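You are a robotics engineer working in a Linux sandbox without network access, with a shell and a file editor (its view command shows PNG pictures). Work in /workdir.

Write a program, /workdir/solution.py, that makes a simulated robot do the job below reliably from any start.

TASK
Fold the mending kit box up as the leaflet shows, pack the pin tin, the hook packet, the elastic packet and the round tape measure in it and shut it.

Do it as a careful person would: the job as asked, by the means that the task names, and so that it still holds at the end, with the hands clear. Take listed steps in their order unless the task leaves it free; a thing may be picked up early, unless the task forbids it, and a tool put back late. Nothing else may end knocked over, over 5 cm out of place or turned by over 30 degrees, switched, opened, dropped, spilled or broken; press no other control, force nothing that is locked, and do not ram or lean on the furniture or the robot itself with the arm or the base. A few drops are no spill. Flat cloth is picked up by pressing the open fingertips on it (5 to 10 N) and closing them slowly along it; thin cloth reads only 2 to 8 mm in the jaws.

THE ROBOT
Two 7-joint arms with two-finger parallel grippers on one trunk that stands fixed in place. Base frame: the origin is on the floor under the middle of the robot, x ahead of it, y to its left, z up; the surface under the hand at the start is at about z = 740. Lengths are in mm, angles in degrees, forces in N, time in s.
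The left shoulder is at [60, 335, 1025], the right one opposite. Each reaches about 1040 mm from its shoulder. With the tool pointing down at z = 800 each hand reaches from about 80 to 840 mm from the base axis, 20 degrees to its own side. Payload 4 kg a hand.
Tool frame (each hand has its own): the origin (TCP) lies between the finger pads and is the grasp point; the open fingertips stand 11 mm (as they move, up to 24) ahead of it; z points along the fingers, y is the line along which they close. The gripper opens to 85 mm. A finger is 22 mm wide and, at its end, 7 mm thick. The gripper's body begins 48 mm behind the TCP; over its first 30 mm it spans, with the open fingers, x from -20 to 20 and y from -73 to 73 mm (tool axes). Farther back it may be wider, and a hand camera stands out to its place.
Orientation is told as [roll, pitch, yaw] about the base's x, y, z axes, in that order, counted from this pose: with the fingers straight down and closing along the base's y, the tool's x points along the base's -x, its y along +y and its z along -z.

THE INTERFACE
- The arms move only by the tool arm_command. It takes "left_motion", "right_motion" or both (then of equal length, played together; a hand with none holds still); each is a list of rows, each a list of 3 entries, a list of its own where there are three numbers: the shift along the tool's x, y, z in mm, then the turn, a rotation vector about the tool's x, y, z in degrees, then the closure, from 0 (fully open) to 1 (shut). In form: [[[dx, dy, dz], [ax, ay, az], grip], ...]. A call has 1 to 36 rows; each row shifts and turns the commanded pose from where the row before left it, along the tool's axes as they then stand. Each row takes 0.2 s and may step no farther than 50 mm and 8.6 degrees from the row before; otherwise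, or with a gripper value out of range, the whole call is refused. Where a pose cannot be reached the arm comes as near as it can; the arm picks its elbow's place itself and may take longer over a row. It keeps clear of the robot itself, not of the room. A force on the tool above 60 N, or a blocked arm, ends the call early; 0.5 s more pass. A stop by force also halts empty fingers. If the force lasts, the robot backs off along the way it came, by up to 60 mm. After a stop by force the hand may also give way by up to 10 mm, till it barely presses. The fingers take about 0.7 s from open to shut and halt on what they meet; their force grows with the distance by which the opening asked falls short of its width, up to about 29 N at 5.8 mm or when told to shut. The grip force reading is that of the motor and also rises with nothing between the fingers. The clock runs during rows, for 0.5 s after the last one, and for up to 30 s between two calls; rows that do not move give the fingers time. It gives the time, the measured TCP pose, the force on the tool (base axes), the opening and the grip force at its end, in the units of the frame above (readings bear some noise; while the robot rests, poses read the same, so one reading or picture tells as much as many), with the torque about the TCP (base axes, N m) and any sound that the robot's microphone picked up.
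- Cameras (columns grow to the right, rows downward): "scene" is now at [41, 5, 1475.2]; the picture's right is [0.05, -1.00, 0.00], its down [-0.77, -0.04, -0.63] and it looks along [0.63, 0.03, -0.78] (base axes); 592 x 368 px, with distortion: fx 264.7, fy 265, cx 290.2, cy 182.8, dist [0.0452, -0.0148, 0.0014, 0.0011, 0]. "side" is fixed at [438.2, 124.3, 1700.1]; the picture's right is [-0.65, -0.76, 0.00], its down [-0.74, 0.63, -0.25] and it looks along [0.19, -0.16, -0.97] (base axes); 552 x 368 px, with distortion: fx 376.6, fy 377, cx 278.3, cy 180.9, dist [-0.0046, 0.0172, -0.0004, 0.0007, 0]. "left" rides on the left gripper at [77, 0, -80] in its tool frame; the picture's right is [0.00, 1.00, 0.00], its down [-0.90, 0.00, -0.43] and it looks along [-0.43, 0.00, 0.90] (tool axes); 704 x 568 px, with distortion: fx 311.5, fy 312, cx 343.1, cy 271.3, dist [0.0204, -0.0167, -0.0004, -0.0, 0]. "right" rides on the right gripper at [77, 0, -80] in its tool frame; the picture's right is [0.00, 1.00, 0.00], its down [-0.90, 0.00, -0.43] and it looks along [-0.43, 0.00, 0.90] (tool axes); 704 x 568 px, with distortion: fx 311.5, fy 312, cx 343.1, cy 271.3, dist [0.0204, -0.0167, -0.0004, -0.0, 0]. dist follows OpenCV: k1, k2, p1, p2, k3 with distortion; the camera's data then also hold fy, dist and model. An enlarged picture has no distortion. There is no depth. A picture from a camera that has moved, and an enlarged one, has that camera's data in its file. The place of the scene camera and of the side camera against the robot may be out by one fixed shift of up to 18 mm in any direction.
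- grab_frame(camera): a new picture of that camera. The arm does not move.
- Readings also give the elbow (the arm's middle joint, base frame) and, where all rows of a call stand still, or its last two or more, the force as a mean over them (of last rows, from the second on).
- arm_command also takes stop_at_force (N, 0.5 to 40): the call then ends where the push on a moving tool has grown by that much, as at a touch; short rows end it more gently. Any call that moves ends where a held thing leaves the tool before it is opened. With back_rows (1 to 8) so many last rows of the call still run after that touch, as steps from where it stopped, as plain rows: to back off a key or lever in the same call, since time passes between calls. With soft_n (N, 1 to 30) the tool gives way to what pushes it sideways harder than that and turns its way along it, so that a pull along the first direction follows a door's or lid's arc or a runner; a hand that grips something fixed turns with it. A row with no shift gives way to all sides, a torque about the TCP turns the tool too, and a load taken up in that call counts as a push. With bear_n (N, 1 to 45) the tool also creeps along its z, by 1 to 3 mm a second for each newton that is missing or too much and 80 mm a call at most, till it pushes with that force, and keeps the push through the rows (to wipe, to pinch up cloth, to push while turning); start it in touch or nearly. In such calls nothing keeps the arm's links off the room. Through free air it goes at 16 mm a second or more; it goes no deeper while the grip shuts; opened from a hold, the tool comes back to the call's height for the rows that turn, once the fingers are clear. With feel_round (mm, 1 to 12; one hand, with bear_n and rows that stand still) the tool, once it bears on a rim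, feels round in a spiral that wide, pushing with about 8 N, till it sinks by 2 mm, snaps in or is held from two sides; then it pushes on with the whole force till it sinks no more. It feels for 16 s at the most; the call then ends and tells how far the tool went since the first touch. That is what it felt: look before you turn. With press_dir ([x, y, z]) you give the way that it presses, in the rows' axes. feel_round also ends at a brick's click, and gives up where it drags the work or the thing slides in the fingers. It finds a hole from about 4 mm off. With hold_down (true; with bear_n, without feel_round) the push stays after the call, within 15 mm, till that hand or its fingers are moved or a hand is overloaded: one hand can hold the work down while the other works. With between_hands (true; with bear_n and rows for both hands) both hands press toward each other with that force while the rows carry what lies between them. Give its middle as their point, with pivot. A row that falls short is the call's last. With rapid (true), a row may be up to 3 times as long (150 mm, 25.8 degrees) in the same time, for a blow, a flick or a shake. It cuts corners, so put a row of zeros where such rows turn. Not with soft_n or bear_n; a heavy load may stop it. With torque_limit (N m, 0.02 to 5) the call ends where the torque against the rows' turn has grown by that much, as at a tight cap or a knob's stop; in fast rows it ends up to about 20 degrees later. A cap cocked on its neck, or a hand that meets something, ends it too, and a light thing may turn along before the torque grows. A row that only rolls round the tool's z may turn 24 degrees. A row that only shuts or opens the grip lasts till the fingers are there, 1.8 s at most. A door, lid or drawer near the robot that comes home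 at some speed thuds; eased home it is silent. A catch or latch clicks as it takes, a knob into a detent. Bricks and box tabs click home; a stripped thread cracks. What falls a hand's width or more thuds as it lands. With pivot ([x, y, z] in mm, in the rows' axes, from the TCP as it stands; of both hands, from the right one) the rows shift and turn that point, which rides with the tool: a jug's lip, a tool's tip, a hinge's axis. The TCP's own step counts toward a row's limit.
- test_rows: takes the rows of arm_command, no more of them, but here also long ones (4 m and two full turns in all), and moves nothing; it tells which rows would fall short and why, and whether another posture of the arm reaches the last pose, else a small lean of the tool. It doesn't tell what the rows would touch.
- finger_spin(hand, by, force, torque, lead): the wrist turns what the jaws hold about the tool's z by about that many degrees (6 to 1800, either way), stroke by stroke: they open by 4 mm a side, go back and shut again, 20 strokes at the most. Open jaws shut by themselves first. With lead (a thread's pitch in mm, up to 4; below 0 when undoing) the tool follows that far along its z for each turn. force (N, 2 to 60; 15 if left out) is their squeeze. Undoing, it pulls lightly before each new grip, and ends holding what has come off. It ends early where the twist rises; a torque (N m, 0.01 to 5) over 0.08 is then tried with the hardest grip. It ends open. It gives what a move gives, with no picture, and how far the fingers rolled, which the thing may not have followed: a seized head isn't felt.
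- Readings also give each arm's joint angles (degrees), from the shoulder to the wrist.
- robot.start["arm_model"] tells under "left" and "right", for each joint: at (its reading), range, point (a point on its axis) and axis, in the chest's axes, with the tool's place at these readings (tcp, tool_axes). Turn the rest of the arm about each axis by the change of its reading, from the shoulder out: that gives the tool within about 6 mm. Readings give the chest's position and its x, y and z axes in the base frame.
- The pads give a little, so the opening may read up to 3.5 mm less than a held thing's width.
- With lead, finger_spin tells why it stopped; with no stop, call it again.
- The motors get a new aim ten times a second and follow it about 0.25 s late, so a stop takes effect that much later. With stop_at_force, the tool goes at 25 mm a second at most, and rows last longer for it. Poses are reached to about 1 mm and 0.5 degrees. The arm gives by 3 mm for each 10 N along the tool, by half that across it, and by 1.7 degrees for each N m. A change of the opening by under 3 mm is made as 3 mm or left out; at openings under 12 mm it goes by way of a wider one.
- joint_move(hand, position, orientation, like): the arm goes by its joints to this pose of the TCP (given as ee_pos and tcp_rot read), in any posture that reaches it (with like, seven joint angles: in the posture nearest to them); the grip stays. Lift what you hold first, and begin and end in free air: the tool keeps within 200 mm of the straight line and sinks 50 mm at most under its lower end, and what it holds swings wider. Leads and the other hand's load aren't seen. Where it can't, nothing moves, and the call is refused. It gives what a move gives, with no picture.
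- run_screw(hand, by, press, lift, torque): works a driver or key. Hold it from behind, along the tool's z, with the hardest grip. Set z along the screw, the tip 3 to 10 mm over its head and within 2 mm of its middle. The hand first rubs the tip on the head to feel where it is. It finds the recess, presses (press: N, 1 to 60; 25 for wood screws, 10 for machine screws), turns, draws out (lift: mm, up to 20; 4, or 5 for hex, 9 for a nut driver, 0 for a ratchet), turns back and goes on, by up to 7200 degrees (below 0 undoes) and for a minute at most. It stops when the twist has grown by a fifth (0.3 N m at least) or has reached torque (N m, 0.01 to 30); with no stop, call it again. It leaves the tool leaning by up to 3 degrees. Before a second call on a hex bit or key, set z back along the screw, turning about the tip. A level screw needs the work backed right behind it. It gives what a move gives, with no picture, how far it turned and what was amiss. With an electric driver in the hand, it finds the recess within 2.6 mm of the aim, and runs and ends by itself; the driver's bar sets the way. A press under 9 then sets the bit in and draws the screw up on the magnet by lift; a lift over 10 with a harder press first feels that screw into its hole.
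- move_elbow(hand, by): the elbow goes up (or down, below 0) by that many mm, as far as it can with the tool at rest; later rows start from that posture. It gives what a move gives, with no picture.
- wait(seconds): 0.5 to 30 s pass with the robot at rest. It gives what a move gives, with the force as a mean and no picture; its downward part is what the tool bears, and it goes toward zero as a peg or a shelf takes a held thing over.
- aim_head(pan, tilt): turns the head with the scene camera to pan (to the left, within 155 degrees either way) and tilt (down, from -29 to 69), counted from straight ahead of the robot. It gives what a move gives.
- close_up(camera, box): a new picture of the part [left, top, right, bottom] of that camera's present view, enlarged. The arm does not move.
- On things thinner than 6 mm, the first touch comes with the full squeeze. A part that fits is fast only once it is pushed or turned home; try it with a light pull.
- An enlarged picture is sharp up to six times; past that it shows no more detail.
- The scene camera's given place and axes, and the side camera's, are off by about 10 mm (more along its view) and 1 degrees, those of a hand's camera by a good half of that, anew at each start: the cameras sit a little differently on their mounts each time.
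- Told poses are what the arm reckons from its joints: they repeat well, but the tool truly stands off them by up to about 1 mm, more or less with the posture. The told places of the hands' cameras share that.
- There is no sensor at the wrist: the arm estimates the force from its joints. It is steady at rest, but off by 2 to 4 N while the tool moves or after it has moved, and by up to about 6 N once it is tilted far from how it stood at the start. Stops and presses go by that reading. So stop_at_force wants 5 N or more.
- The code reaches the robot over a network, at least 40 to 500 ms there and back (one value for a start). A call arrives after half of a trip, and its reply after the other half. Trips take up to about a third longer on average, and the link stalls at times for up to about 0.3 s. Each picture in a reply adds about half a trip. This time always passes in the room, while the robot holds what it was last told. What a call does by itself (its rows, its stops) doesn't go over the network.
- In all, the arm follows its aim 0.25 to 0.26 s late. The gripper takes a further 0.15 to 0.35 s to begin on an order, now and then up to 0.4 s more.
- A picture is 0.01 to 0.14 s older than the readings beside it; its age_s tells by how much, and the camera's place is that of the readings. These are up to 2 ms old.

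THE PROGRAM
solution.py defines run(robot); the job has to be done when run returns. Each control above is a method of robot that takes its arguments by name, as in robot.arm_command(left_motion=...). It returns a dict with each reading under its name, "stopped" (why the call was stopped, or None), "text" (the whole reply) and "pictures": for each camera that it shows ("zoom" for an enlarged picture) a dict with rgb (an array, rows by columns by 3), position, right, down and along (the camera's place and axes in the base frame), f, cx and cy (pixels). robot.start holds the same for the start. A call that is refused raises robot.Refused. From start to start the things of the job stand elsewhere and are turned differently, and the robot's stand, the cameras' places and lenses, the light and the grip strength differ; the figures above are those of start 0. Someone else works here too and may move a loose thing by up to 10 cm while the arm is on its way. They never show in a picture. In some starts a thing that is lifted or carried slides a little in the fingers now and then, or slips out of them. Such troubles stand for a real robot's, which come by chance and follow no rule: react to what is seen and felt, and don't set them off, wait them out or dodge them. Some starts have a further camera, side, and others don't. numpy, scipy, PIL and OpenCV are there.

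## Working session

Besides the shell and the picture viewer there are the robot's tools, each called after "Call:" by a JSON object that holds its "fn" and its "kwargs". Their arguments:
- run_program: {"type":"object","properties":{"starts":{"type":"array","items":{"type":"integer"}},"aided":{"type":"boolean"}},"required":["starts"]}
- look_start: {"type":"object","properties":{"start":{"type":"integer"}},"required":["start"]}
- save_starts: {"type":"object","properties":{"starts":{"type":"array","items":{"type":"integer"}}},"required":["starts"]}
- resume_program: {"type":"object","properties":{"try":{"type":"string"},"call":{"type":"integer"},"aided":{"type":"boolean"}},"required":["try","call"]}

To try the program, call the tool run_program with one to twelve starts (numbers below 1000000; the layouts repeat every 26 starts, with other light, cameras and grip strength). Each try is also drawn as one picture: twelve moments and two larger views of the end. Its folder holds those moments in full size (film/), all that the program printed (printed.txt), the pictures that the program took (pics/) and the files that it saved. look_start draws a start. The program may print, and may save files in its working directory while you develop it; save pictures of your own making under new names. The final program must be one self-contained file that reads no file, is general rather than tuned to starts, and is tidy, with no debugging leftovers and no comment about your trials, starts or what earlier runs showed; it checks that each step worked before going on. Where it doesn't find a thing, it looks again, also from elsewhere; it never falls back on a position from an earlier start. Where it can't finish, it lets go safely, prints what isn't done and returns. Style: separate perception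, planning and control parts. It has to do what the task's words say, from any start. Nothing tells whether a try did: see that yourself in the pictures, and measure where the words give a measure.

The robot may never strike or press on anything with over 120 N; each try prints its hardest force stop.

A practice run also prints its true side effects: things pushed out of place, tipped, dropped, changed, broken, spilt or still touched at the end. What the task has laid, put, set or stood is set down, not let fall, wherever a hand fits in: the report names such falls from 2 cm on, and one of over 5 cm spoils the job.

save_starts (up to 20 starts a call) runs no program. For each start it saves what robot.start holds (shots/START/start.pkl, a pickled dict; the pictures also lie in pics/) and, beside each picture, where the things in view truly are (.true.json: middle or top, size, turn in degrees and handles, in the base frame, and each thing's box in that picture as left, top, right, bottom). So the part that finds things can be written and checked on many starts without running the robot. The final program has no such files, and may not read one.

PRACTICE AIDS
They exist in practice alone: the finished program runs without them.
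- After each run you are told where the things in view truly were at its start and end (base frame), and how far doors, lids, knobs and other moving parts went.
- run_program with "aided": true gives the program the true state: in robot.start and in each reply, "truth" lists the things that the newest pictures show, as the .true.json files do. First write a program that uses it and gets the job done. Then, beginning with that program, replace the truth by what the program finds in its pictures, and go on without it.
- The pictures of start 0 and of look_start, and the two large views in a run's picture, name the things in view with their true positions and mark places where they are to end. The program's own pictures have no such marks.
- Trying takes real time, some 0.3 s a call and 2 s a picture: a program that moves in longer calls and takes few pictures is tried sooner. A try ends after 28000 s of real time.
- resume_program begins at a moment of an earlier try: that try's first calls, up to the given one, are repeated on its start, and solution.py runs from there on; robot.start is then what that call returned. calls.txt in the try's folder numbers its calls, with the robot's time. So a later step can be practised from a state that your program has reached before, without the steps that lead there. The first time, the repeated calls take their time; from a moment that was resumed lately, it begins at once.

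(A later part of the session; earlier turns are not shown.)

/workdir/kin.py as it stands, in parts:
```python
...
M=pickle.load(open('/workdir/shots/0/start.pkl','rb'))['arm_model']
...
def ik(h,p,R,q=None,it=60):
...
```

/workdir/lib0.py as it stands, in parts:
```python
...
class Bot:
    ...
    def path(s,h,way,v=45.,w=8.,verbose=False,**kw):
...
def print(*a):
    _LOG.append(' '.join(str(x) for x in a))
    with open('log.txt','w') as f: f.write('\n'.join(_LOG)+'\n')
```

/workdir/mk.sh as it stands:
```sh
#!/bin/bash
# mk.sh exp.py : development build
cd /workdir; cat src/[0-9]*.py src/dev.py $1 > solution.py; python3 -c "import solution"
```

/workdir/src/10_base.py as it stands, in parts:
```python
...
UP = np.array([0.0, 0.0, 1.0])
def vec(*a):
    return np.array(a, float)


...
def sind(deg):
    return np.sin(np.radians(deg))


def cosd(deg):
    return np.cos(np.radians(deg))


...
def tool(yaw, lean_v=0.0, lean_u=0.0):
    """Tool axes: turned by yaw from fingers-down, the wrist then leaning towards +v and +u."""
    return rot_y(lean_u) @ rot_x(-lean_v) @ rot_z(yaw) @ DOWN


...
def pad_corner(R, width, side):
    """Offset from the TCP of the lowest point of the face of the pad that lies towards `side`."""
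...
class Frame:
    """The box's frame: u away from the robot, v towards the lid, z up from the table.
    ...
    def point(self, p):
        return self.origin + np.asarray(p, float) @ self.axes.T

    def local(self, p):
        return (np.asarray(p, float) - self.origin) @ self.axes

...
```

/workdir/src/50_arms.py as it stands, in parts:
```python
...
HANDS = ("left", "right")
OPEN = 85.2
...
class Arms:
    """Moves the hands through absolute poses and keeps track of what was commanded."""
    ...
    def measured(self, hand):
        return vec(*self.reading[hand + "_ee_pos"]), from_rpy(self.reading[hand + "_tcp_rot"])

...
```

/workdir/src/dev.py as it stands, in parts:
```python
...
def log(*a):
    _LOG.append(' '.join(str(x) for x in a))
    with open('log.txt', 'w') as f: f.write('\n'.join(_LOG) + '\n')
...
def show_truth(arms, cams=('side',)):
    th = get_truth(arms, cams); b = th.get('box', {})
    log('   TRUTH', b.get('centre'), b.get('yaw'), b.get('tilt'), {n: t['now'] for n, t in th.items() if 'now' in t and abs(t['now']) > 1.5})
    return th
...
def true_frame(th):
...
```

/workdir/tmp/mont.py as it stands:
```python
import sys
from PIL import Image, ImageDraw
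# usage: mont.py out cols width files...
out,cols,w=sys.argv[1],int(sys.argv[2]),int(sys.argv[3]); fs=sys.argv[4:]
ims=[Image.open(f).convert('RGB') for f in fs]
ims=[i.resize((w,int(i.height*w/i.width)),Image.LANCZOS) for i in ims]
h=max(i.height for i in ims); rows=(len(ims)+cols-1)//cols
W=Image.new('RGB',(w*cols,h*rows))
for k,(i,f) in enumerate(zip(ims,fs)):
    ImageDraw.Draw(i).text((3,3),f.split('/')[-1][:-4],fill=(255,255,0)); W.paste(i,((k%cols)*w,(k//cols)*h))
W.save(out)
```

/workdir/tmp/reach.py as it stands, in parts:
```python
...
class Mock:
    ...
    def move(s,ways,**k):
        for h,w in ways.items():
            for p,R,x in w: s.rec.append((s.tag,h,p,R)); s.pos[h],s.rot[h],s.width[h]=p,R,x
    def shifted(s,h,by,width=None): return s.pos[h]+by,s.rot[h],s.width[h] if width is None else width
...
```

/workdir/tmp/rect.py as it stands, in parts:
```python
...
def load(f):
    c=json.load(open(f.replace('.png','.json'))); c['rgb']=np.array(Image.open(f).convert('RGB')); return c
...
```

View /workdir/tmp/a.png

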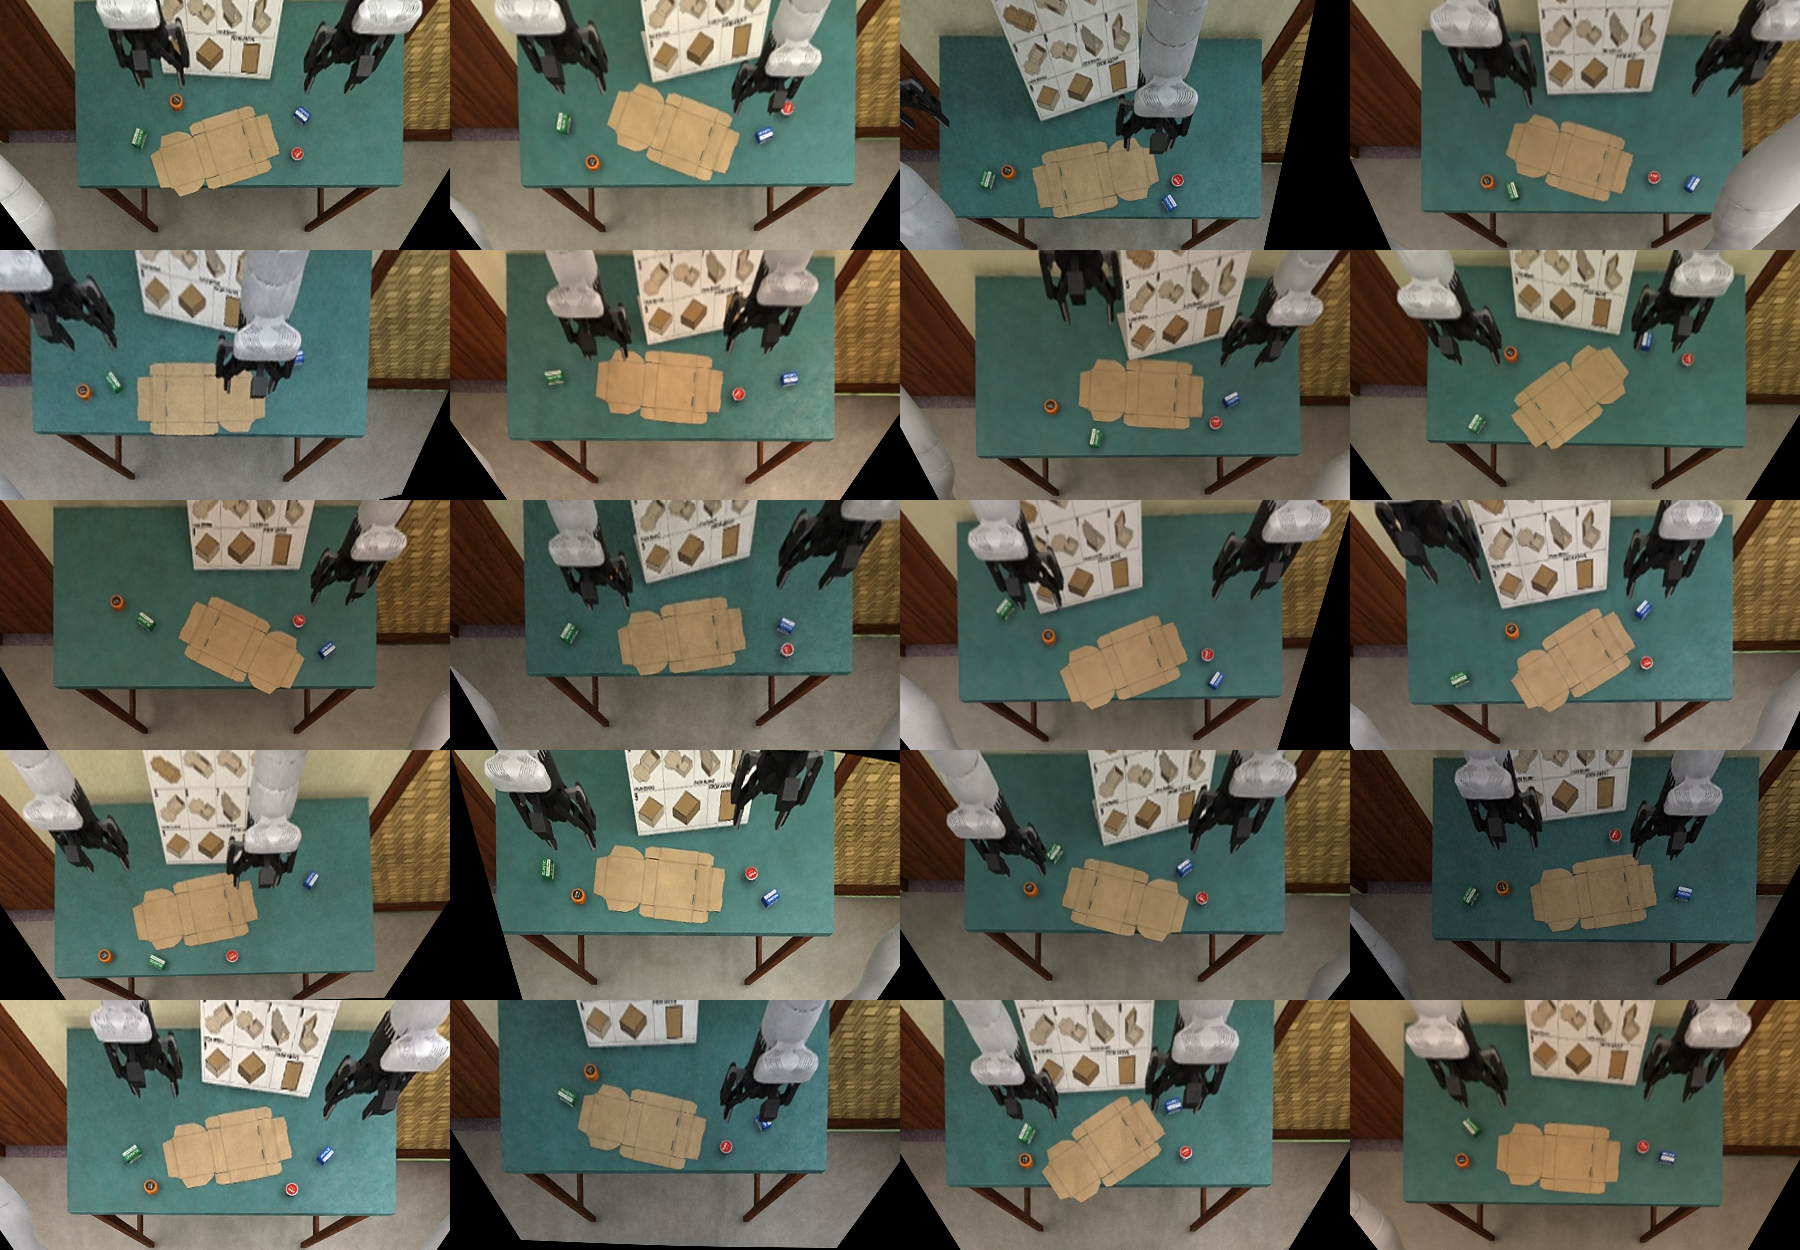

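```bash
cd /workdir
python3 - <<'E'
import kin,numpy as np
exec(open('src/10_base.py').read())
print(kin.M['left']['range'])
for h,s in(('left',1),('right',-1)):
    q0=[-10,25,-10,85,0,70,90] if s>0 else [10,25,10,85,0,70,-90]
    q,e,er,pts=kin.ik(h,vec(400,470*s,1010),tool(90*s),q0,it=200); print(h,q.round(),e,er,pts[3].round())
    q,e,er,pts=kin.ik(h,vec(500,200*s,1010),tool(0*s),q,it=200); print(h,q.round(),e,er,pts[3].round())
E
grep -h "joint angles" runs/027*/calls.txt | head -3; head -c 600 runs/027*/calls.txt; cat runs/031*/pics/312_zoom.json
```

```text
[[-175.0, 175.0], [-126.0, 126.0], [-175.0, 175.0], [2.0, 145.0], [-175.0, 175.0], [-117.0, 117.0], [-175.0, 175.0]]
left [-27.  11.  -6. 102.   1.  68. 111.] 0.0025685731121533493 0.00047195643341566256 [ 126.  370. 1438.]
left [ -3.  25. -30.  85.  13.  74. 152.] 0.004869204598793409 0.0010031474374684465 [ 236.  346. 1407.]
right [-36.  11. -16. 101.   3.  68. 109.] 0.002422752070340985 0.0003648545237430083 [ 122. -382. 1438.]
right [ -9.  27. -39.  84.  17.  75. 148.] 0.005181625206135338 0.0011646652462908335 [ 246. -366. 1401.]
1 0.1 s grab_frame
2 0.2 s grab_frame
3 4.0 s arm_command
4 5.0 s arm_command
5 6.5 s arm_command
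6 8.7 s arm_command
7 11.0 s arm_command
8 12.0 s arm_command
9 13.9 s arm_command
10 16.7 s arm_command
11 16.8 s grab_frame
12 18.8 s arm_command
13 18.8 s grab_frame
14 23.6 s arm_command
15 24.8 s arm_command
16 25.8 s arm_command
17 26.6 s arm_command
18 31.1 s wait
19 31.2 s grab_frame
20 33.6 s arm_command
21 33.6 s grab_frame
22 35.3 s arm_command
23 36.2 s arm_command
24 38.0 s arm_command
25 40.8 s arm_command
26 40.9 s grab_frame
27 43.3 s arm_command
28 43.3 s grab_frame
29 48.1 s arm_{"position": [38.8, 7.2, 1472.8], "right": [0.0757, -0.9971, 0.0], "down": [-0.7884, -0.0598, -0.6122], "along": [0.6104, 0.0463, -0.7907], "f": 1512.7, "cx": 221.1, "cy": 191.8, "age_s": 0.05}
```

```bash
cd /workdir && cat >> src/dev.py <<'E'
import pickle as _pk
_N = [0]
def keep(label, reply, extra=None):
    _N[0] += 1
    d = {k: v for k, v in reply.items() if k != 'text'}; d['label'] = label; d['extra'] = extra
    _pk.dump(d, open('d%03d_%s.pkl' % (_N[0], label), 'wb'))
    return reply
def zoom_at(arms, centre, half, label):
    r0 = keep(label + '-full', arms.robot.grab_frame(camera='scene')); c = r0['pictures']['scene']
    d = centre - np.array(c['position']); z = d @ c['along']
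    x, y, r = c['cx'] + c['f'] * (d @ c['right']) / z, c['cy'] + c['f'] * (d @ c['down']) / z, c['f'] * half / z
    return keep(label, arms.robot.close_up(camera='scene', box=[max(0, x - r), max(0, y - r * .62), x + r, y + r * .62]), r0.get('truth'))
E
cat > exp.py <<'E'
SIGN = {'left': 1, 'right': -1}
def park_pose(h): return vec(400, 470 * SIGN[h], 1010), tool(90 * SIGN[h]), OPEN
def view_pose(target, R, dist):
    aim = R @ vec(-sind(14), 0, cosd(14))
    return target - aim * dist - R @ vec(77, 0, -80), R, OPEN
def run(robot):
    for h in HANDS:
        r = robot.joint_move(hand=h, position=park_pose(h)[0].tolist(), orientation=[0, 0, 90 * SIGN[h]], like=[-30, 11, -10, 102, 2, 68, 110])
        log(h, r['time'], r[h + '_ee_pos'], r[h + '_tcp_rot'], r[h + '_joint angles'], r['stopped'])
    robot.start = robot.aim_head(pan=0, tilt=53)
    arms = Arms(robot)
    f = true_frame(show_truth(arms, ('side', 'scene')))
    zoom_at(arms, f.point((0, 64, 0)), 310, 'flat')
    c = f.point((0, 64, 0))
    for h in HANDS:
        s = SIGN[h]
        target = vec(min(c[0], 590), c[1] + 40 * s, 740)
        for i, (yaw, lv, lu) in enumerate([(90, 35, 0), (180, 10, -5), (90, 0, -25), (0, 10, -15)]):
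            arms.move({h: [view_pose(target, tool(yaw * s, lv * s, lu), 330)]}, free=True)
            keep('cal%s%d' % (h, i), robot.grab_frame(camera=h))
        arms.move({h: [park_pose(h)]}, free=True)
    f = true_frame(show_truth(arms, ('side', 'scene')))
    goal = Frame(540, -40 * f.side, 0, f.side, 740.)
    L, F = f.lid_hand, f.front_hand
    R = {h: tool(90 * SIGN[h], 30 * SIGN[h]) for h in HANDS}
    def tip(h): p, Q = arms.measured(h); return p + pad_corner(Q, 0, UP)
    for k in range(6):
        spots = {L: vec(0, 195, 3), F: vec(0, -20, 3)}
        def at(h, up): return f.point(spots[h]) + UP * up - pad_corner(R[h], 0, UP), R[h], 0
        arms.move({h: [at(h, 60)] for h in HANDS}, free=True)
        arms.move({h: [at(h, 8)] for h in HANDS}, step=20, free=True)
        arms.move({h: [at(h, -7)] for h in HANDS}, step=5, still=2)
        log('tips', [np.round(f.local(tip(h)), 2) for h in HANDS])
        far = max(np.linalg.norm(goal.point(p) - f.point(p)) for p in spots.values())
        part = min(1, 110 / far)
        def between(t): return Frame(f.x + (goal.x - f.x) * t, f.y + (goal.y - f.y) * t, f.yaw + (goal.yaw - f.yaw) * t, f.side, 740.)
        ways = {h: [(arms.pos[h] + (between(t).point(spots[h]) - f.point(spots[h])) / 0.75, R[h], 0) for t in np.linspace(0, part, 12)[1:]] for h in HANDS}
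        arms.move(ways, step=20)
        g = between(part)
        f = true_frame(show_truth(arms, ('side', 'scene')))
        log('wanted', np.round([g.x, g.y, g.yaw], 1), 'got', np.round([f.x, f.y, f.yaw], 1), 'tips', [np.round(f.local(tip(h)), 1) for h in HANDS])
        zoom_at(arms, f.point((0, 64, 0)), 310, 'drag')
        arms.move({h: [arms.shifted(h, UP * 30)] for h in HANDS}, step=10, free=True)
        if max(np.linalg.norm(goal.point(p) - f.point(p)) for p in spots.values()) < 6: break
    arms.move({h: [arms.shifted(h, UP * 150), park_pose(h)] for h in HANDS}, free=True)
    zoom_at(arms, f.point((0, 64, 0)), 310, 'placed')
E
./mk.sh exp.py
```

```text
(no output)
```

Call:
{"fn": "run_program", "kwargs": {"starts": [7,18,2], "aided": true}}

```text
start 7: the program ran to its end; ended at 98 s after 84 calls; force stops 0; side effects: none; picture: runs/033_start7/film.png
truly, at the start (base frame, mm): mending kit box middle [589.0, 69.0, 741.0], turned -142.0 degrees; pin tin middle [776.0, -447.0, 749.0], turned -173.0 degrees; mending kit box inside top [591.0, 68.0, 743.0], turned -142.0 degrees; hook packet middle [852.0, -282.0, 749.0], turned 168.0 degrees; elastic packet middle [501.0, 393.0, 749.0], turned 150.0 degrees; round tape measure middle [785.0, 262.0, 749.0], turned 60.0 degrees; mending kit box inner wall middle [492.0, 192.0, 741.0], turned to 0.0 degrees (shut 90.0, open 0.0); mending kit box wall top middle [509.0, 171.0, 741.0], turned to -0.0 degrees (shut 90.0, open 0.0); mending kit box front wall middle [527.0, 149.0, 741.0], turned to -0.0 degrees (shut 90.0, open 0.0); mending kit box left front ear middle [613.0, 218.0, 741.0], turned to -0.0 degrees (shut 90.0, open 0.0); mending kit box right back ear middle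 [565.0, -79.0, 741.0], turned to 0.0 degrees (shut 90.0, open 0.0); mending kit box right lid wing middle [635.0, -150.0, 741.0], turned to 0.0 degrees (shut 90.0, open 0.0); mending kit box right front ear middle [439.0, 81.0, 741.0], turned to -0.0 degrees (shut 90.0, open 0.0); mending kit box right side middle [502.0, 0.0, 741.0], turned to 0.0 degrees (shut 90.0, open 0.0); mending kit box left side middle [677.0, 138.0, 741.0], turned to 0.0 degrees (shut 90.0, open 0.0); mending kit box lid middle [712.0, -85.0, 741.0], turned to 0.0 degrees (shut 90.0, open 0.0)
truly, at the end (base frame, mm): mending kit box middle [544.0, 40.0, 742.0], turned -167.0 degrees; pin tin middle [776.0, -447.0, 749.0], turned -173.0 degrees; mending kit box inside top [544.0, 38.0, 743.0], turned -167.0 degrees; hook packet middle [852.0, -282.0, 749.0], turned 168.0 degrees; elastic packet middle [501.0, 393.0, 749.0], turned 150.0 degrees; round tape measure middle [785.0, 262.0, 749.0], turned 60.0 degrees; mending kit box inner wall middle [509.0, 192.0, 742.0], turned to -0.0 degrees (shut 90.0, open 0.0); mending kit box right lid wing middle [489.0, -178.0, 742.0], turned to 0.0 degrees (shut 90.0, open 0.0); mending kit box lid flap middle [607.0, -242.0, 742.0], turned to 0.0 degrees (shut 90.0, open 0.0); mending kit box wall top middle [515.0, 166.0, 742.0], turned to -0.0 degrees (shut 90.0, open 0.0); mending kit box front wall middle [521.0, 138.0, 742.0], turned to 0.0 degrees (shut 90.0, open 0.0); mending kit box right front ear middle [413.0, 115.0, 742.0], turned to 0.0 degrees (shut 90.0, open 0.0)
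truly, parts that move: mending kit box inner wall turns from 90 (shut) to 0 (open) degrees: 0 at the start, 0 to 0 on the way, -0 at the end; mending kit box wall top turns from 90 (shut) to 0 (open) degrees: -0 at the start, -0 to -0 on the way, -0 at the end; mending kit box front wall turns from 90 (shut) to 0 (open) degrees: -0 at the start, -0 to -0 on the way, 0 at the end; mending kit box left front ear turns from 90 (shut) to 0 (open) degrees: -0 at the start, -0 to -0 on the way, 0 at the end; mending kit box right back ear turns from 90 (shut) to 0 (open) degrees: 0 at the start, 0 to 0 on the way, 0 at the end; mending kit box right lid wing turns from 90 (shut) to 0 (open) degrees: 0 at the start, 0 to 0 on the way, 0 at the end; mending kit box right front ear turns from 90 (shut) to 0 (open) degrees: -0 at the start, -0 to -0 on the way, 0 at the end; mending kit box right side turns from 90 (shut) to 0 (open) degrees: 0 at the start, 0 to 0 on the way, 0 at the end

start 18: the program ran to its end; ended at 99 s after 84 calls; force stops 0; side effects: none; picture: runs/033_start18/film.png
truly, at the start (base frame, mm): mending kit box middle [604.0, 21.0, 741.0], turned 34.0 degrees; pin tin middle [554.0, -251.0, 749.0], turned -57.0 degrees; mending kit box inside top [603.0, 23.0, 743.0], turned 34.0 degrees; hook packet middle [737.0, -201.0, 749.0], turned -72.0 degrees; elastic packet middle [629.0, 371.0, 749.0], turned 154.0 degrees; round tape measure middle [525.0, 374.0, 749.0], turned 179.0 degrees; mending kit box lid middle [495.0, 185.0, 741.0], turned to -0.0 degrees (shut 90.0, open 0.0); mending kit box lid flap middle [444.0, 262.0, 741.0], turned to 0.0 degrees (shut 90.0, open 0.0); mending kit box right lid wing middle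 [577.0, 244.0, 741.0], turned to 0.0 degrees (shut 90.0, open 0.0); mending kit box left lid wing middle [409.0, 132.0, 741.0], turned to 0.0 degrees (shut 90.0, open 0.0); mending kit box back wall middle [548.0, 105.0, 741.0], turned to -0.0 degrees (shut 90.0, open 0.0); mending kit box right back ear middle [641.0, 166.0, 741.0], turned to 0.0 degrees (shut 90.0, open 0.0); mending kit box left back ear middle [456.0, 44.0, 741.0], turned to 0.0 degrees (shut 90.0, open 0.0); mending kit box left side middle [511.0, -40.0, 741.0], turned to 0.0 degrees (shut 90.0, open 0.0); mending kit box left front ear middle [568.0, -126.0, 741.0], turned to -0.0 degrees (shut 90.0, open 0.0); mending kit box right side middle [697.0, 83.0, 741.0], turned to -0.0 degrees (shut 90.0, open 0.0)
truly, at the end (base frame, mm): mending kit box middle [564.0, -39.0, 742.0], turned 7.0 degrees; pin tin middle [553.0, -255.0, 749.0], turned -51.0 degrees; mending kit box inside top [564.0, -37.0, 743.0], turned 7.0 degrees; hook packet middle [737.0, -201.0, 749.0], turned -72.0 degrees; elastic packet middle [629.0, 371.0, 749.0], turned 154.0 degrees; round tape measure middle [525.0, 374.0, 749.0], turned 179.0 degrees; mending kit box lid flap middle [527.0, 248.0, 742.0], turned to 0.0 degrees (shut 90.0, open 0.0); mending kit box left front ear middle [467.0, -154.0, 742.0], turned to 0.0 degrees (shut 90.0, open 0.0); mending kit box left lid wing middle [439.0, 147.0, 742.0], turned to 0.1 degrees (shut 90.0, open 0.0); mending kit box inner wall middle [584.0, -194.0, 742.0], turned to -0.0 degrees (shut 90.0, open 0.0); mending kit box lid middle [539.0, 157.0, 742.0], turned to -0.0 degrees (shut 90.0, open 0.0); mending kit box wall top middle [581.0, -167.0, 742.0], turned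 to -0.0 degrees (shut 90.0, open 0.0)
truly, parts that move: mending kit box lid turns from 90 (shut) to 0 (open) degrees: -0 at the start, -0 to -0 on the way, -0 at the end; mending kit box lid flap turns from 90 (shut) to 0 (open) degrees: 0 at the start, 0 to 0 on the way, 0 at the end; mending kit box right lid wing turns from 90 (shut) to 0 (open) degrees: 0 at the start, 0 to 0 on the way, 0 at the end; mending kit box left lid wing turns from 90 (shut) to 0 (open) degrees: 0 at the start, 0 to 0.1 on the way, 0.1 at the end; mending kit box back wall turns from 90 (shut) to 0 (open) degrees: -0 at the start, -0 to -0 on the way, 0 at the end; mending kit box right back ear turns from 90 (shut) to 0 (open) degrees: 0 at the start, 0 to 0.1 on the way, 0.1 at the end; mending kit box left back ear turns from 90 (shut) to 0 (open) degrees: 0 at the start, 0 to 0 on the way, 0 at the end; mending kit box left side turns from 90 (shut) to 0 (open) degrees: 0 at the start, 0 to 0 on the way, 0 at the end

start 2: the program ran to its end; ended at 78 s after 48 calls; force stops 0; side effects: none; picture: runs/033_start2/film.png
truly, at the start (base frame, mm): mending kit box middle [486.0, 184.0, 741.0], turned -168.0 degrees; pin tin middle [477.0, -202.0, 749.0], turned 44.0 degrees; mending kit box inside top [486.0, 183.0, 743.0], turned -168.0 degrees; hook packet middle [391.0, -173.0, 749.0], turned 32.0 degrees; elastic packet middle [479.0, 552.0, 749.0], turned -17.0 degrees; round tape measure middle [509.0, 468.0, 749.0], turned -111.0 degrees; mending kit box right lid wing middle [427.0, -32.0, 741.0], turned to 0.0 degrees (shut 90.0, open 0.0); mending kit box inner wall middle [454.0, 338.0, 741.0], turned to 0.0 degrees (shut 90.0,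 open 0.0); mending kit box right back ear middle [397.0, 63.0, 741.0], turned to 0.0 degrees (shut 90.0, open 0.0); mending kit box wall top middle [460.0, 311.0, 741.0], turned to -0.0 degrees (shut 90.0, open 0.0); mending kit box lid middle [525.0, -9.0, 741.0], turned to 0.0 degrees (shut 90.0, open 0.0); mending kit box left front ear middle [574.0, 307.0, 741.0], turned to -0.0 degrees (shut 90.0, open 0.0); mending kit box front wall middle [465.0, 284.0, 741.0], turned to -0.0 degrees (shut 90.0, open 0.0); mending kit box back wall middle [506.0, 85.0, 741.0], turned to -0.0 degrees (shut 90.0, open 0.0); mending kit box lid flap middle [543.0, -99.0, 741.0], turned to 0.0 degrees (shut 90.0, open 0.0); mending kit box right side middle [377.0, 162.0, 741.0], turned to 0.0 degrees (shut 90.0, open 0.0)
truly, at the end (base frame, mm): mending kit box middle [539.0, 36.0, 742.0], turned -179.0 degrees; pin tin middle [445.0, -249.0, 749.0], turned 3.0 degrees; mending kit box inside top [539.0, 34.0, 743.0], turned -179.0 degrees; hook packet middle [387.0, -174.0, 749.0], turned 29.0 degrees; elastic packet middle [479.0, 552.0, 749.0], turned -17.0 degrees; round tape measure middle [509.0, 468.0, 749.0], turned -111.0 degrees; mending kit box lid flap middle [545.0, -253.0, 742.0], turned to 0.0 degrees (shut 90.0, open 0.0); mending kit box right lid wing middle [442.0, -166.0, 742.0], turned to 0.0 degrees (shut 90.0, open 0.0); mending kit box inner wall middle [536.0, 193.0, 742.0], turned to 0.0 degrees (shut 90.0, open 0.0); mending kit box wall top middle [537.0, 165.0, 742.0], turned to 0.0 degrees (shut 90.0, open 0.0); mending kit box right front ear middle [426.0, 136.0, 742.0], turned to 0.0 degrees (shut 90.0, open 0.0); mending kit box lid middle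 [543.0, -161.0, 742.0], turned to 0.0 degrees (shut 90.0, open 0.0); mending kit box front wall middle [537.0, 137.0, 742.0], turned to 0.0 degrees (shut 90.0, open 0.0)
truly, parts that move: mending kit box right lid wing turns from 90 (shut) to 0 (open) degrees: 0 at the start, 0 to 0 on the way, 0 at the end; mending kit box inner wall turns from 90 (shut) to 0 (open) degrees: 0 at the start, 0 to 0 on the way, 0 at the end; mending kit box right back ear turns from 90 (shut) to 0 (open) degrees: 0 at the start, 0 to 0 on the way, 0 at the end; mending kit box wall top turns from 90 (shut) to 0 (open) degrees: -0 at the start, -0 to -0 on the way, 0 at the end; mending kit box lid turns from 90 (shut) to 0 (open) degrees: 0 at the start, 0 to 0 on the way, 0 at the end; mending kit box left front ear turns from 90 (shut) to 0 (open) degrees: -0 at the start, -0 to -0 on the way, 0 at the end; mending kit box front wall turns from 90 (shut) to 0 (open) degrees: -0 at the start, -0 to -0 on the way, 0 at the end; mending kit box back wall turns from 90 (shut) to 0 (open) degrees: -0 at the start, -0 to -0 on the way, -0 at the end
```

```bash
cd /workdir; for s in 7 18 2; do echo == $s; grep -v TRUTH runs/033_start$s/log.txt | cut -c1-200 | grep -B1 -E "wanted|^left|^right|^tips" | grep -v '^--' | head -26; ls -l --time-style=full-iso runs/033_start$s/log.txt; done
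```

```text
== 7
left 3.0 [400.2, 470.6, 1010.0] [0.0, 0.0, 90.1] [-30.8, 11.0, -9.8, 101.4, 2.0, 67.8, 110.3] None
right 5.5 [399.5, -470.5, 1010.0] [-0.1, 0.2, -89.9] [-31.2, 11.0, -10.2, 101.4, 2.0, 67.9, 110.6] None
t48 l [576,89,768] e[-0.1,0.5,6.5] F[-4,2,12] w0 r [710,-87,769] e[0.3,0.1,6.9] F[-3,-2,9] w0  
tips [array([  0.29, -20.38,   2.49]), array([  0.4 , 195.05,   2.9 ])]
t50 l [552,72,769] e[4.6,1.7,6.7] F[3,3,10] w0 r [583,-156,769] e[4.2,1.5,7.3] F[6,1,9] w0  
wanted [559.7  51.7  15.4] got [562.   48.3  27. ] tips [array([ -0.1, -22.2,   2.7]), array([-72.3, 188. ,   3.3])]
t56 l [553,70,768] e[0.5,0.8,6.5] F[-4,3,15] w0 r [650,-129,769] e[-0.7,-0.3,6.7] F[-4,-2,10] w0  
tips [array([  0.76, -20.45,   2.49]), array([ -0.67, 194.85,   2.7 ])]
t59 l [540,63,768] e[3.5,1.5,6.6] F[3,2,10] w0 r [513,-168,769] e[3.9,0.3,7.2] F[5,0,10] w0  
wanted [540.9  40.3   1.1] got [542.8  38.9  17.5] tips [array([  3.7, -20.8,   2.6]), array([-89.1, 184.6,   3.2])]
t64 l [537,62,768] e[-0.2,0.7,6.4] F[-3,2,12] w0 r [602,-151,769] e[0.0,-0.9,7.0] F[-4,-2,14] w0  
tips [array([  0.  , -20.7 ,   2.39]), array([ -0.2 , 195.88,   2.98])]
t67 l [540,63,769] e[-1.2,-1.4,6.7] F[-6,-2,11] w0 r [525,-162,769] e[5.9,-1.1,7.0] F[6,-1,8] w0  
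wanted [540.  40.   0.] got [541.8  38.2  15.1] tips [array([  3.5, -20.7,   2.7]), array([-66.8, 185.9,   3. ])]
t73 l [536,61,768] e[-0.6,-0.3,6.6] F[-3,3,15] w0 r [592,-154,769] e[-0.3,-0.6,6.8] F[-4,-3,12] w0  
tips [array([ -0.66, -19.84,   2.59]), array([ -0.33, 195.52,   2.79])]
t76 l [538,61,768] e[-2.6,-3.5,6.5] F[-7,0,14] w0 r [529,-161,769] e[6.2,-0.9,7.1] F[8,-2,11] w0  
wanted [540.  40.   0.] got [542.3  38.4  13.9] tips [array([  0.7, -19.2,   2.5]), array([-59.7, 187.1,   3.1])]
t81 l [537,61,769] e[-0.6,-0.2,6.7] F[-2,3,13] w0 r [589,-156,769] e[0.1,-1.2,6.9] F[-3,-2,16] w0  
tips [array([ -0.61, -19.87,   2.69]), array([-1.0000e-01,  1.9614e+02,  2.8900e+00])]
t84 l [538,61,768] e[-3.1,-3.0,6.5] F[-5,0,13] w0 r [530,-161,769] e[6.4,-1.6,7.1] F[6,-2,11] w0  
wanted [540.  40.   0.] got [542.5  38.7  13.4] tips [array([ -0.5, -19.5,   2.5]), array([-57.1, 188.6,   3.1])]
t89 l [537,61,768] e[-1.1,-0.2,6.5] F[-2,2,15] w0 r [588,-155,769] e[0.3,-0.3,6.9] F[-3,-3,12] w0  
tips [array([ -1.16, -20.01,   2.5 ]), array([  0.35, 195.37,   2.89])]
t92 l [537,62,768] e[-3.4,-2.5,6.5] F[-6,0,16] w0 r [530,-160,769] e[5.9,-0.2,7.2] F[8,1,11] w0  
wanted [540.  40.   0.] got [543.1  39.4  12.9] tips [array([ -1.7, -19.4,   2.5]), array([-55.8, 188.1,   3.2])]
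-rw-r--r-- 1 agent agent 5235 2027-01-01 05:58:17.966065204 +0000 runs/033_start7/log.txt
== 18
left 2.5 [400.1, 470.7, 1009.9] [-0.1, 0.1, 90.1] [-31.5, 11.0, -10.4, 101.4, 2.0, 67.8, 110.4] None
right 4.7 [399.5, -470.8, 1010.1] [0.1, 0.0, -90.3] [-30.6, 10.8, -9.5, 101.5, 1.9, 67.7, 110.3] None
t49 l [496,188,769] e[-0.1,1.0,7.3] F[-3,3,15] w0 r [615,2,769] e[0.3,0.7,7.0] F[-4,-7,12] w0  
tips [array([  0.52, 195.82,   3.29]), array([  0.78, -19.61,   3.  ])]
t52 l [554,151,769] e[-0.5,2.0,7.3] F[-4,5,12] w0 r [519,-81,769] e[4.4,3.5,7.4] F[3,3,9] w0  
wanted [540. -40.   0.] got [572.3 -43.7  10.1] tips [array([ 15.6, 191.5,   3.3]), array([-57.5, -24.4,   3.4])]
t58 l [538,153,769] e[-0.2,1.1,7.2] F[-4,1,12] w0 r [576,-66,769] e[0.0,0.4,7.1] F[-4,-3,13] w0  
tips [array([-8.0000e-02,  1.9609e+02,  3.1900e+00]), array([  0.17, -19.53,   3.1 ])]
t60 l [539,156,769] e[-1.9,-4.8,7.3] F[-4,-5,12] w0 r [535,-63,769] e[6.8,-0.4,7.2] F[6,-2,9] w0  
wanted [540. -40.   0.] got [567.6 -42.3   8.5] tips [array([  0.2, 196.7,   3.3]), array([-34.3, -12. ,   3.2])]
t66 l [539,154,769] e[0.1,-0.3,7.2] F[-5,3,16] w0 r [571,-66,769] e[0.3,-0.1,7.0] F[-7,-3,13] w0  
tips [array([1.4000e-01, 1.9466e+02, 3.1900e+00]), array([  0.31, -20.13,   2.99])]
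t68 l [539,154,769] e[-1.6,-5.8,7.1] F[-5,-3,16] w0 r [536,-63,769] e[6.0,-0.5,7.2] F[5,-2,8] w0  
wanted [540. -40.   0.] got [566.4 -41.    8.1] tips [array([ -0.2, 193.4,   3.1]), array([-32.4, -14.3,   3.2])]
t74 l [539,156,769] e[0.2,0.5,7.3] F[-4,1,14] w0 r [570,-65,769] e[0.4,-0.4,7.0] F[-5,-6,13] w0  
tips [array([  0.43, 195.42,   3.29]), array([  0.41, -20.42,   2.99])]
t76 l [539,156,769] e[-1.2,-3.3,7.2] F[-4,-2,14] w0 r [537,-64,769] e[6.3,-0.9,7.1] F[6,0,7] w0  
wanted [540. -40.   0.] got [565.7 -40.2   7.9] tips [array([  0.3, 194.5,   3.2]), array([-31.2, -16.3,   3.1])]
t82 l [539,156,769] e[-0.2,0.1,7.1] F[-5,1,14] w0 r [568,-63,769] e[-0.5,0.7,7.2] F[-6,-3,11] w0  
tips [array([-1.3000e-01,  1.9503e+02,  3.1000e+00]), array([ -0.46, -19.21,   3.19])]
t85 l [539,157,769] e[-1.7,-2.5,7.0] F[-6,-1,15] w0 r [537,-64,769] e[6.4,-0.2,7.4] F[6,-1,9] w0  
wanted [540. -40.   0.] got [565.1 -39.4   7.7] tips [array([ -0.4, 194.2,   3. ]), array([-30.3, -16.8,   3.4])]
t90 l [538,158,769] e[-0.5,0.5,7.1] F[-3,1,15] w0 r [568,-62,769] e[0.4,0.7,7.1] F[-6,-5,13] w0  
tips [array([ -0.36, 195.46,   3.09]), array([  0.42, -19.36,   3.09])]
t93 l [539,158,769] e[-1.7,-1.0,7.1] F[-4,-2,14] w0 r [536,-64,769] e[5.7,-0.0,7.2] F[3,-2,8] w0  
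wanted [540. -40.   0.] got [564.8 -39.    7.5] tips [array([ -0.8, 195. ,   3.1]), array([-30.4, -17.4,   3.2])]
-rw-r--r-- 1 agent agent 5249 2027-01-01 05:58:16.148750606 +0000 runs/033_start18/log.txt
== 2
left 13.2 [400.2, 469.9, 1010.0] [0.0, 0.0, 90.2] [-30.0, 10.9, -9.0, 101.5, 1.9, 67.8, 110.3] None
right 17.1 [399.9, -470.6, 1009.8] [-0.2, 0.0, -90.2] [-29.5, 11.0, -8.3, 101.3, 1.7, 67.9, 110.6] None
t60 l [482,207,769] e[0.3,-0.6,7.2] F[-2,0,13] w0 r [525,-10,769] e[-0.4,-0.4,6.7] F[-3,-2,14] w0  
tips [array([  0.1 , -19.19,   3.21]), array([ -0.45, 195.27,   2.69])]
t63 l [538,74,769] e[1.3,2.3,7.0] F[-1,5,10] w0 r [540,-148,769] e[0.6,3.4,7.0] F[-1,4,12] w0  
wanted [524.1  82.1   3.4] got [529.4  64.5   4.4] tips [array([ 9. , -5.2,  3. ]), array([ -5.4, 209. ,   3. ])]
t69 l [528,87,769] e[-0.3,-0.6,7.2] F[-2,2,12] w0 r [544,-134,769] e[0.1,-0.1,6.7] F[-3,-3,16] w0  
tips [array([ -0.4 , -19.27,   3.2 ]), array([1.5000e-01, 1.9502e+02, 2.7000e+00])]
t72 l [546,57,769] e[1.5,1.7,7.1] F[-2,4,10] w0 r [541,-163,769] e[2.2,3.4,6.9] F[2,6,12] w0  
wanted [540.  40.   0.] got [539.4  37.5   1.1] tips [array([  6.5, -16. ,   3.1]), array([ -2.3, 197.1,   2.9])]
-rw-r--r-- 1 agent agent 2373 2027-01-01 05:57:32.305529174 +0000 runs/033_start2/log.txt
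```

```bash
cd /workdir && ls runs/033_start7/pics | grep png | head -20 | tr '\n' ' '; python3 tmp/mont.py tmp/a.png 5 360 $(ls runs/033_start7/pics/*.png | grep -E "left|right" | tail -8) $(ls runs/033_start7/pics/*zoom.png | head -2)
```

```text
000_left.png 000_right.png 000_scene.png 000_side.png 005_side.png 006_scene.png 007_scene.png 008_zoom.png 010_left.png 013_left.png 015_left.png 018_left.png 022_right.png 024_right.png 027_right.png 029_right.png 032_side.png 033_scene.png 039_side.png 040_scene.png 
```

View /workdir/tmp/a.png

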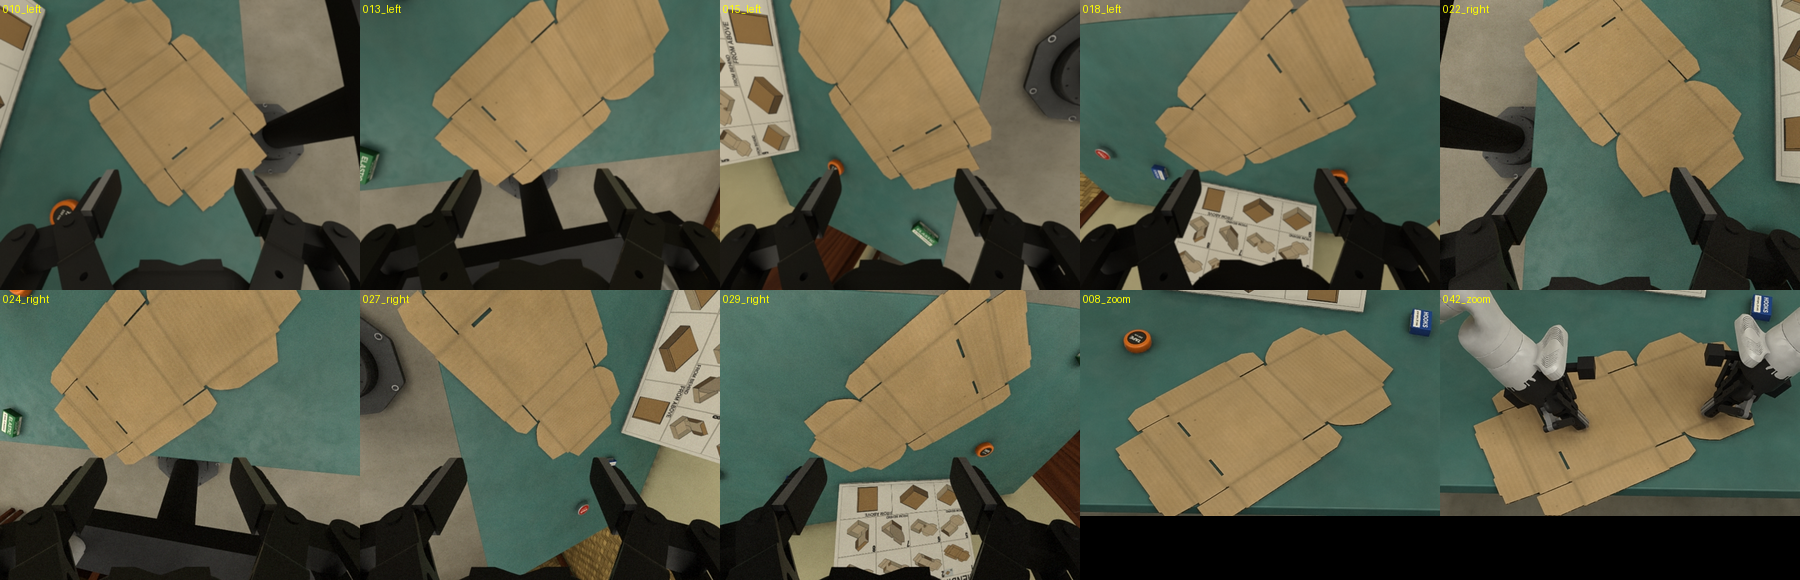

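```bash
cd /workdir
cat > tmp/col.py <<'E'
import sys; sys.path.insert(0,'tmp')
import numpy as np, cv2, pickle, json
from rect import *
def ch(p): p=np.asarray(p,float)+4; return np.log(p[...,0]/p[...,1]),np.log(p[...,2]/p[...,1])
out={}
crops=[]
for s in range(20):
    st=pickle.load(open(f'shots/{s}/start.pkl','rb'))
    for cam in ('scene','left','right'):
        c=st['pictures'][cam]; im=c['rgb'].astype(float); a,b=ch(im)
        tab=(a<-0.25)&(im[...,1]>35)&(np.abs(b)<0.3)
        out.setdefault('table',[]).append((np.median(a[tab]),np.median(b[tab]),np.median(im[...,1][tab])))
        for t in json.load(open(f'shots/{s}/pics/000_{cam}.true.json'))['things']:
            if 'box' not in t: continue
            l,tp,r,bt=t['box']
            if t['name']=='mending kit box':
                m=np.zeros_like(tab); m[tp:bt,l:r]=1; m&=(a>0.1)&(b<-0.15)&(im[...,0]>60)
                if m.sum()>500: out.setdefault('card',[]).append((np.median(a[m]),np.median(b[m]),np.median(im[...,1][m])))
            elif 'mending' not in t['name'] and cam!='scene' and l>8 and tp>8 and r<696 and bt<330:
                crops.append(cv2.resize(c['rgb'][tp-8:bt+8,l-8:r+8],(150,150),interpolation=cv2.INTER_CUBIC))
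            if 'mending' not in t['name']:
                A,B,G=a[tp:bt,l:r],b[tp:bt,l:r],im[tp:bt,l:r].max(-1)
                m={'p':(A>0.6)&(B>-0.3),'h':B>0.35,'e':(B<-0.3)&(A<-0.3),'r':(A>0.4)&(B<-0.6)}[t['name'][0]]&(G>40)
                if m.sum()>10: out.setdefault(t['name'],[]).append((np.median(A[m]),np.median(B[m]),np.median(G[m])))
for k,v in out.items():
    v=np.array(v); print(k,len(v),'logR/G',np.percentile(v[:,0],[0,10,50,90,100]).round(2),'logB/G',np.percentile(v[:,1],[0,10,50,90,100]).round(2),'G',np.percentile(v[:,2],[0,50,100]))
crops=crops[:30]; crops+= [crops[0]*0]*(-len(crops)%10)
Image.fromarray(np.vstack([np.hstack(crops[i:i+10]) for i in range(0,len(crops),10)])).save('tmp/a.png')
E
python3 tmp/col.py
```

```text
table 60 logR/G [-0.5  -0.44 -0.39 -0.33 -0.31] logB/G [-0.16 -0.12 -0.06  0.    0.  ] G [ 68. 100. 129.]
card 57 logR/G [0.11 0.14 0.19 0.24 0.27] logB/G [-0.44 -0.4  -0.33 -0.27 -0.25] G [ 95. 138. 176.]
pin tin 39 logR/G [0.81 0.88 1.1  1.34 1.43] logB/G [-0.26 -0.22 -0.18 -0.12 -0.09] G [ 93. 163. 205.]
hook packet 41 logR/G [-0.71 -0.59 -0.51 -0.43 -0.32] logB/G [0.39 0.46 0.55 0.63 0.69] G [ 75. 116. 174.]
elastic packet 45 logR/G [-0.96 -0.86 -0.68 -0.56 -0.52] logB/G [-0.59 -0.53 -0.46 -0.38 -0.36] G [ 56.5  96.  141. ]
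round tape measure 46 logR/G [0.54 0.56 0.62 0.68 0.7 ] logB/G [-1.13 -1.02 -0.89 -0.8  -0.77] G [ 88. 146. 215.]
```

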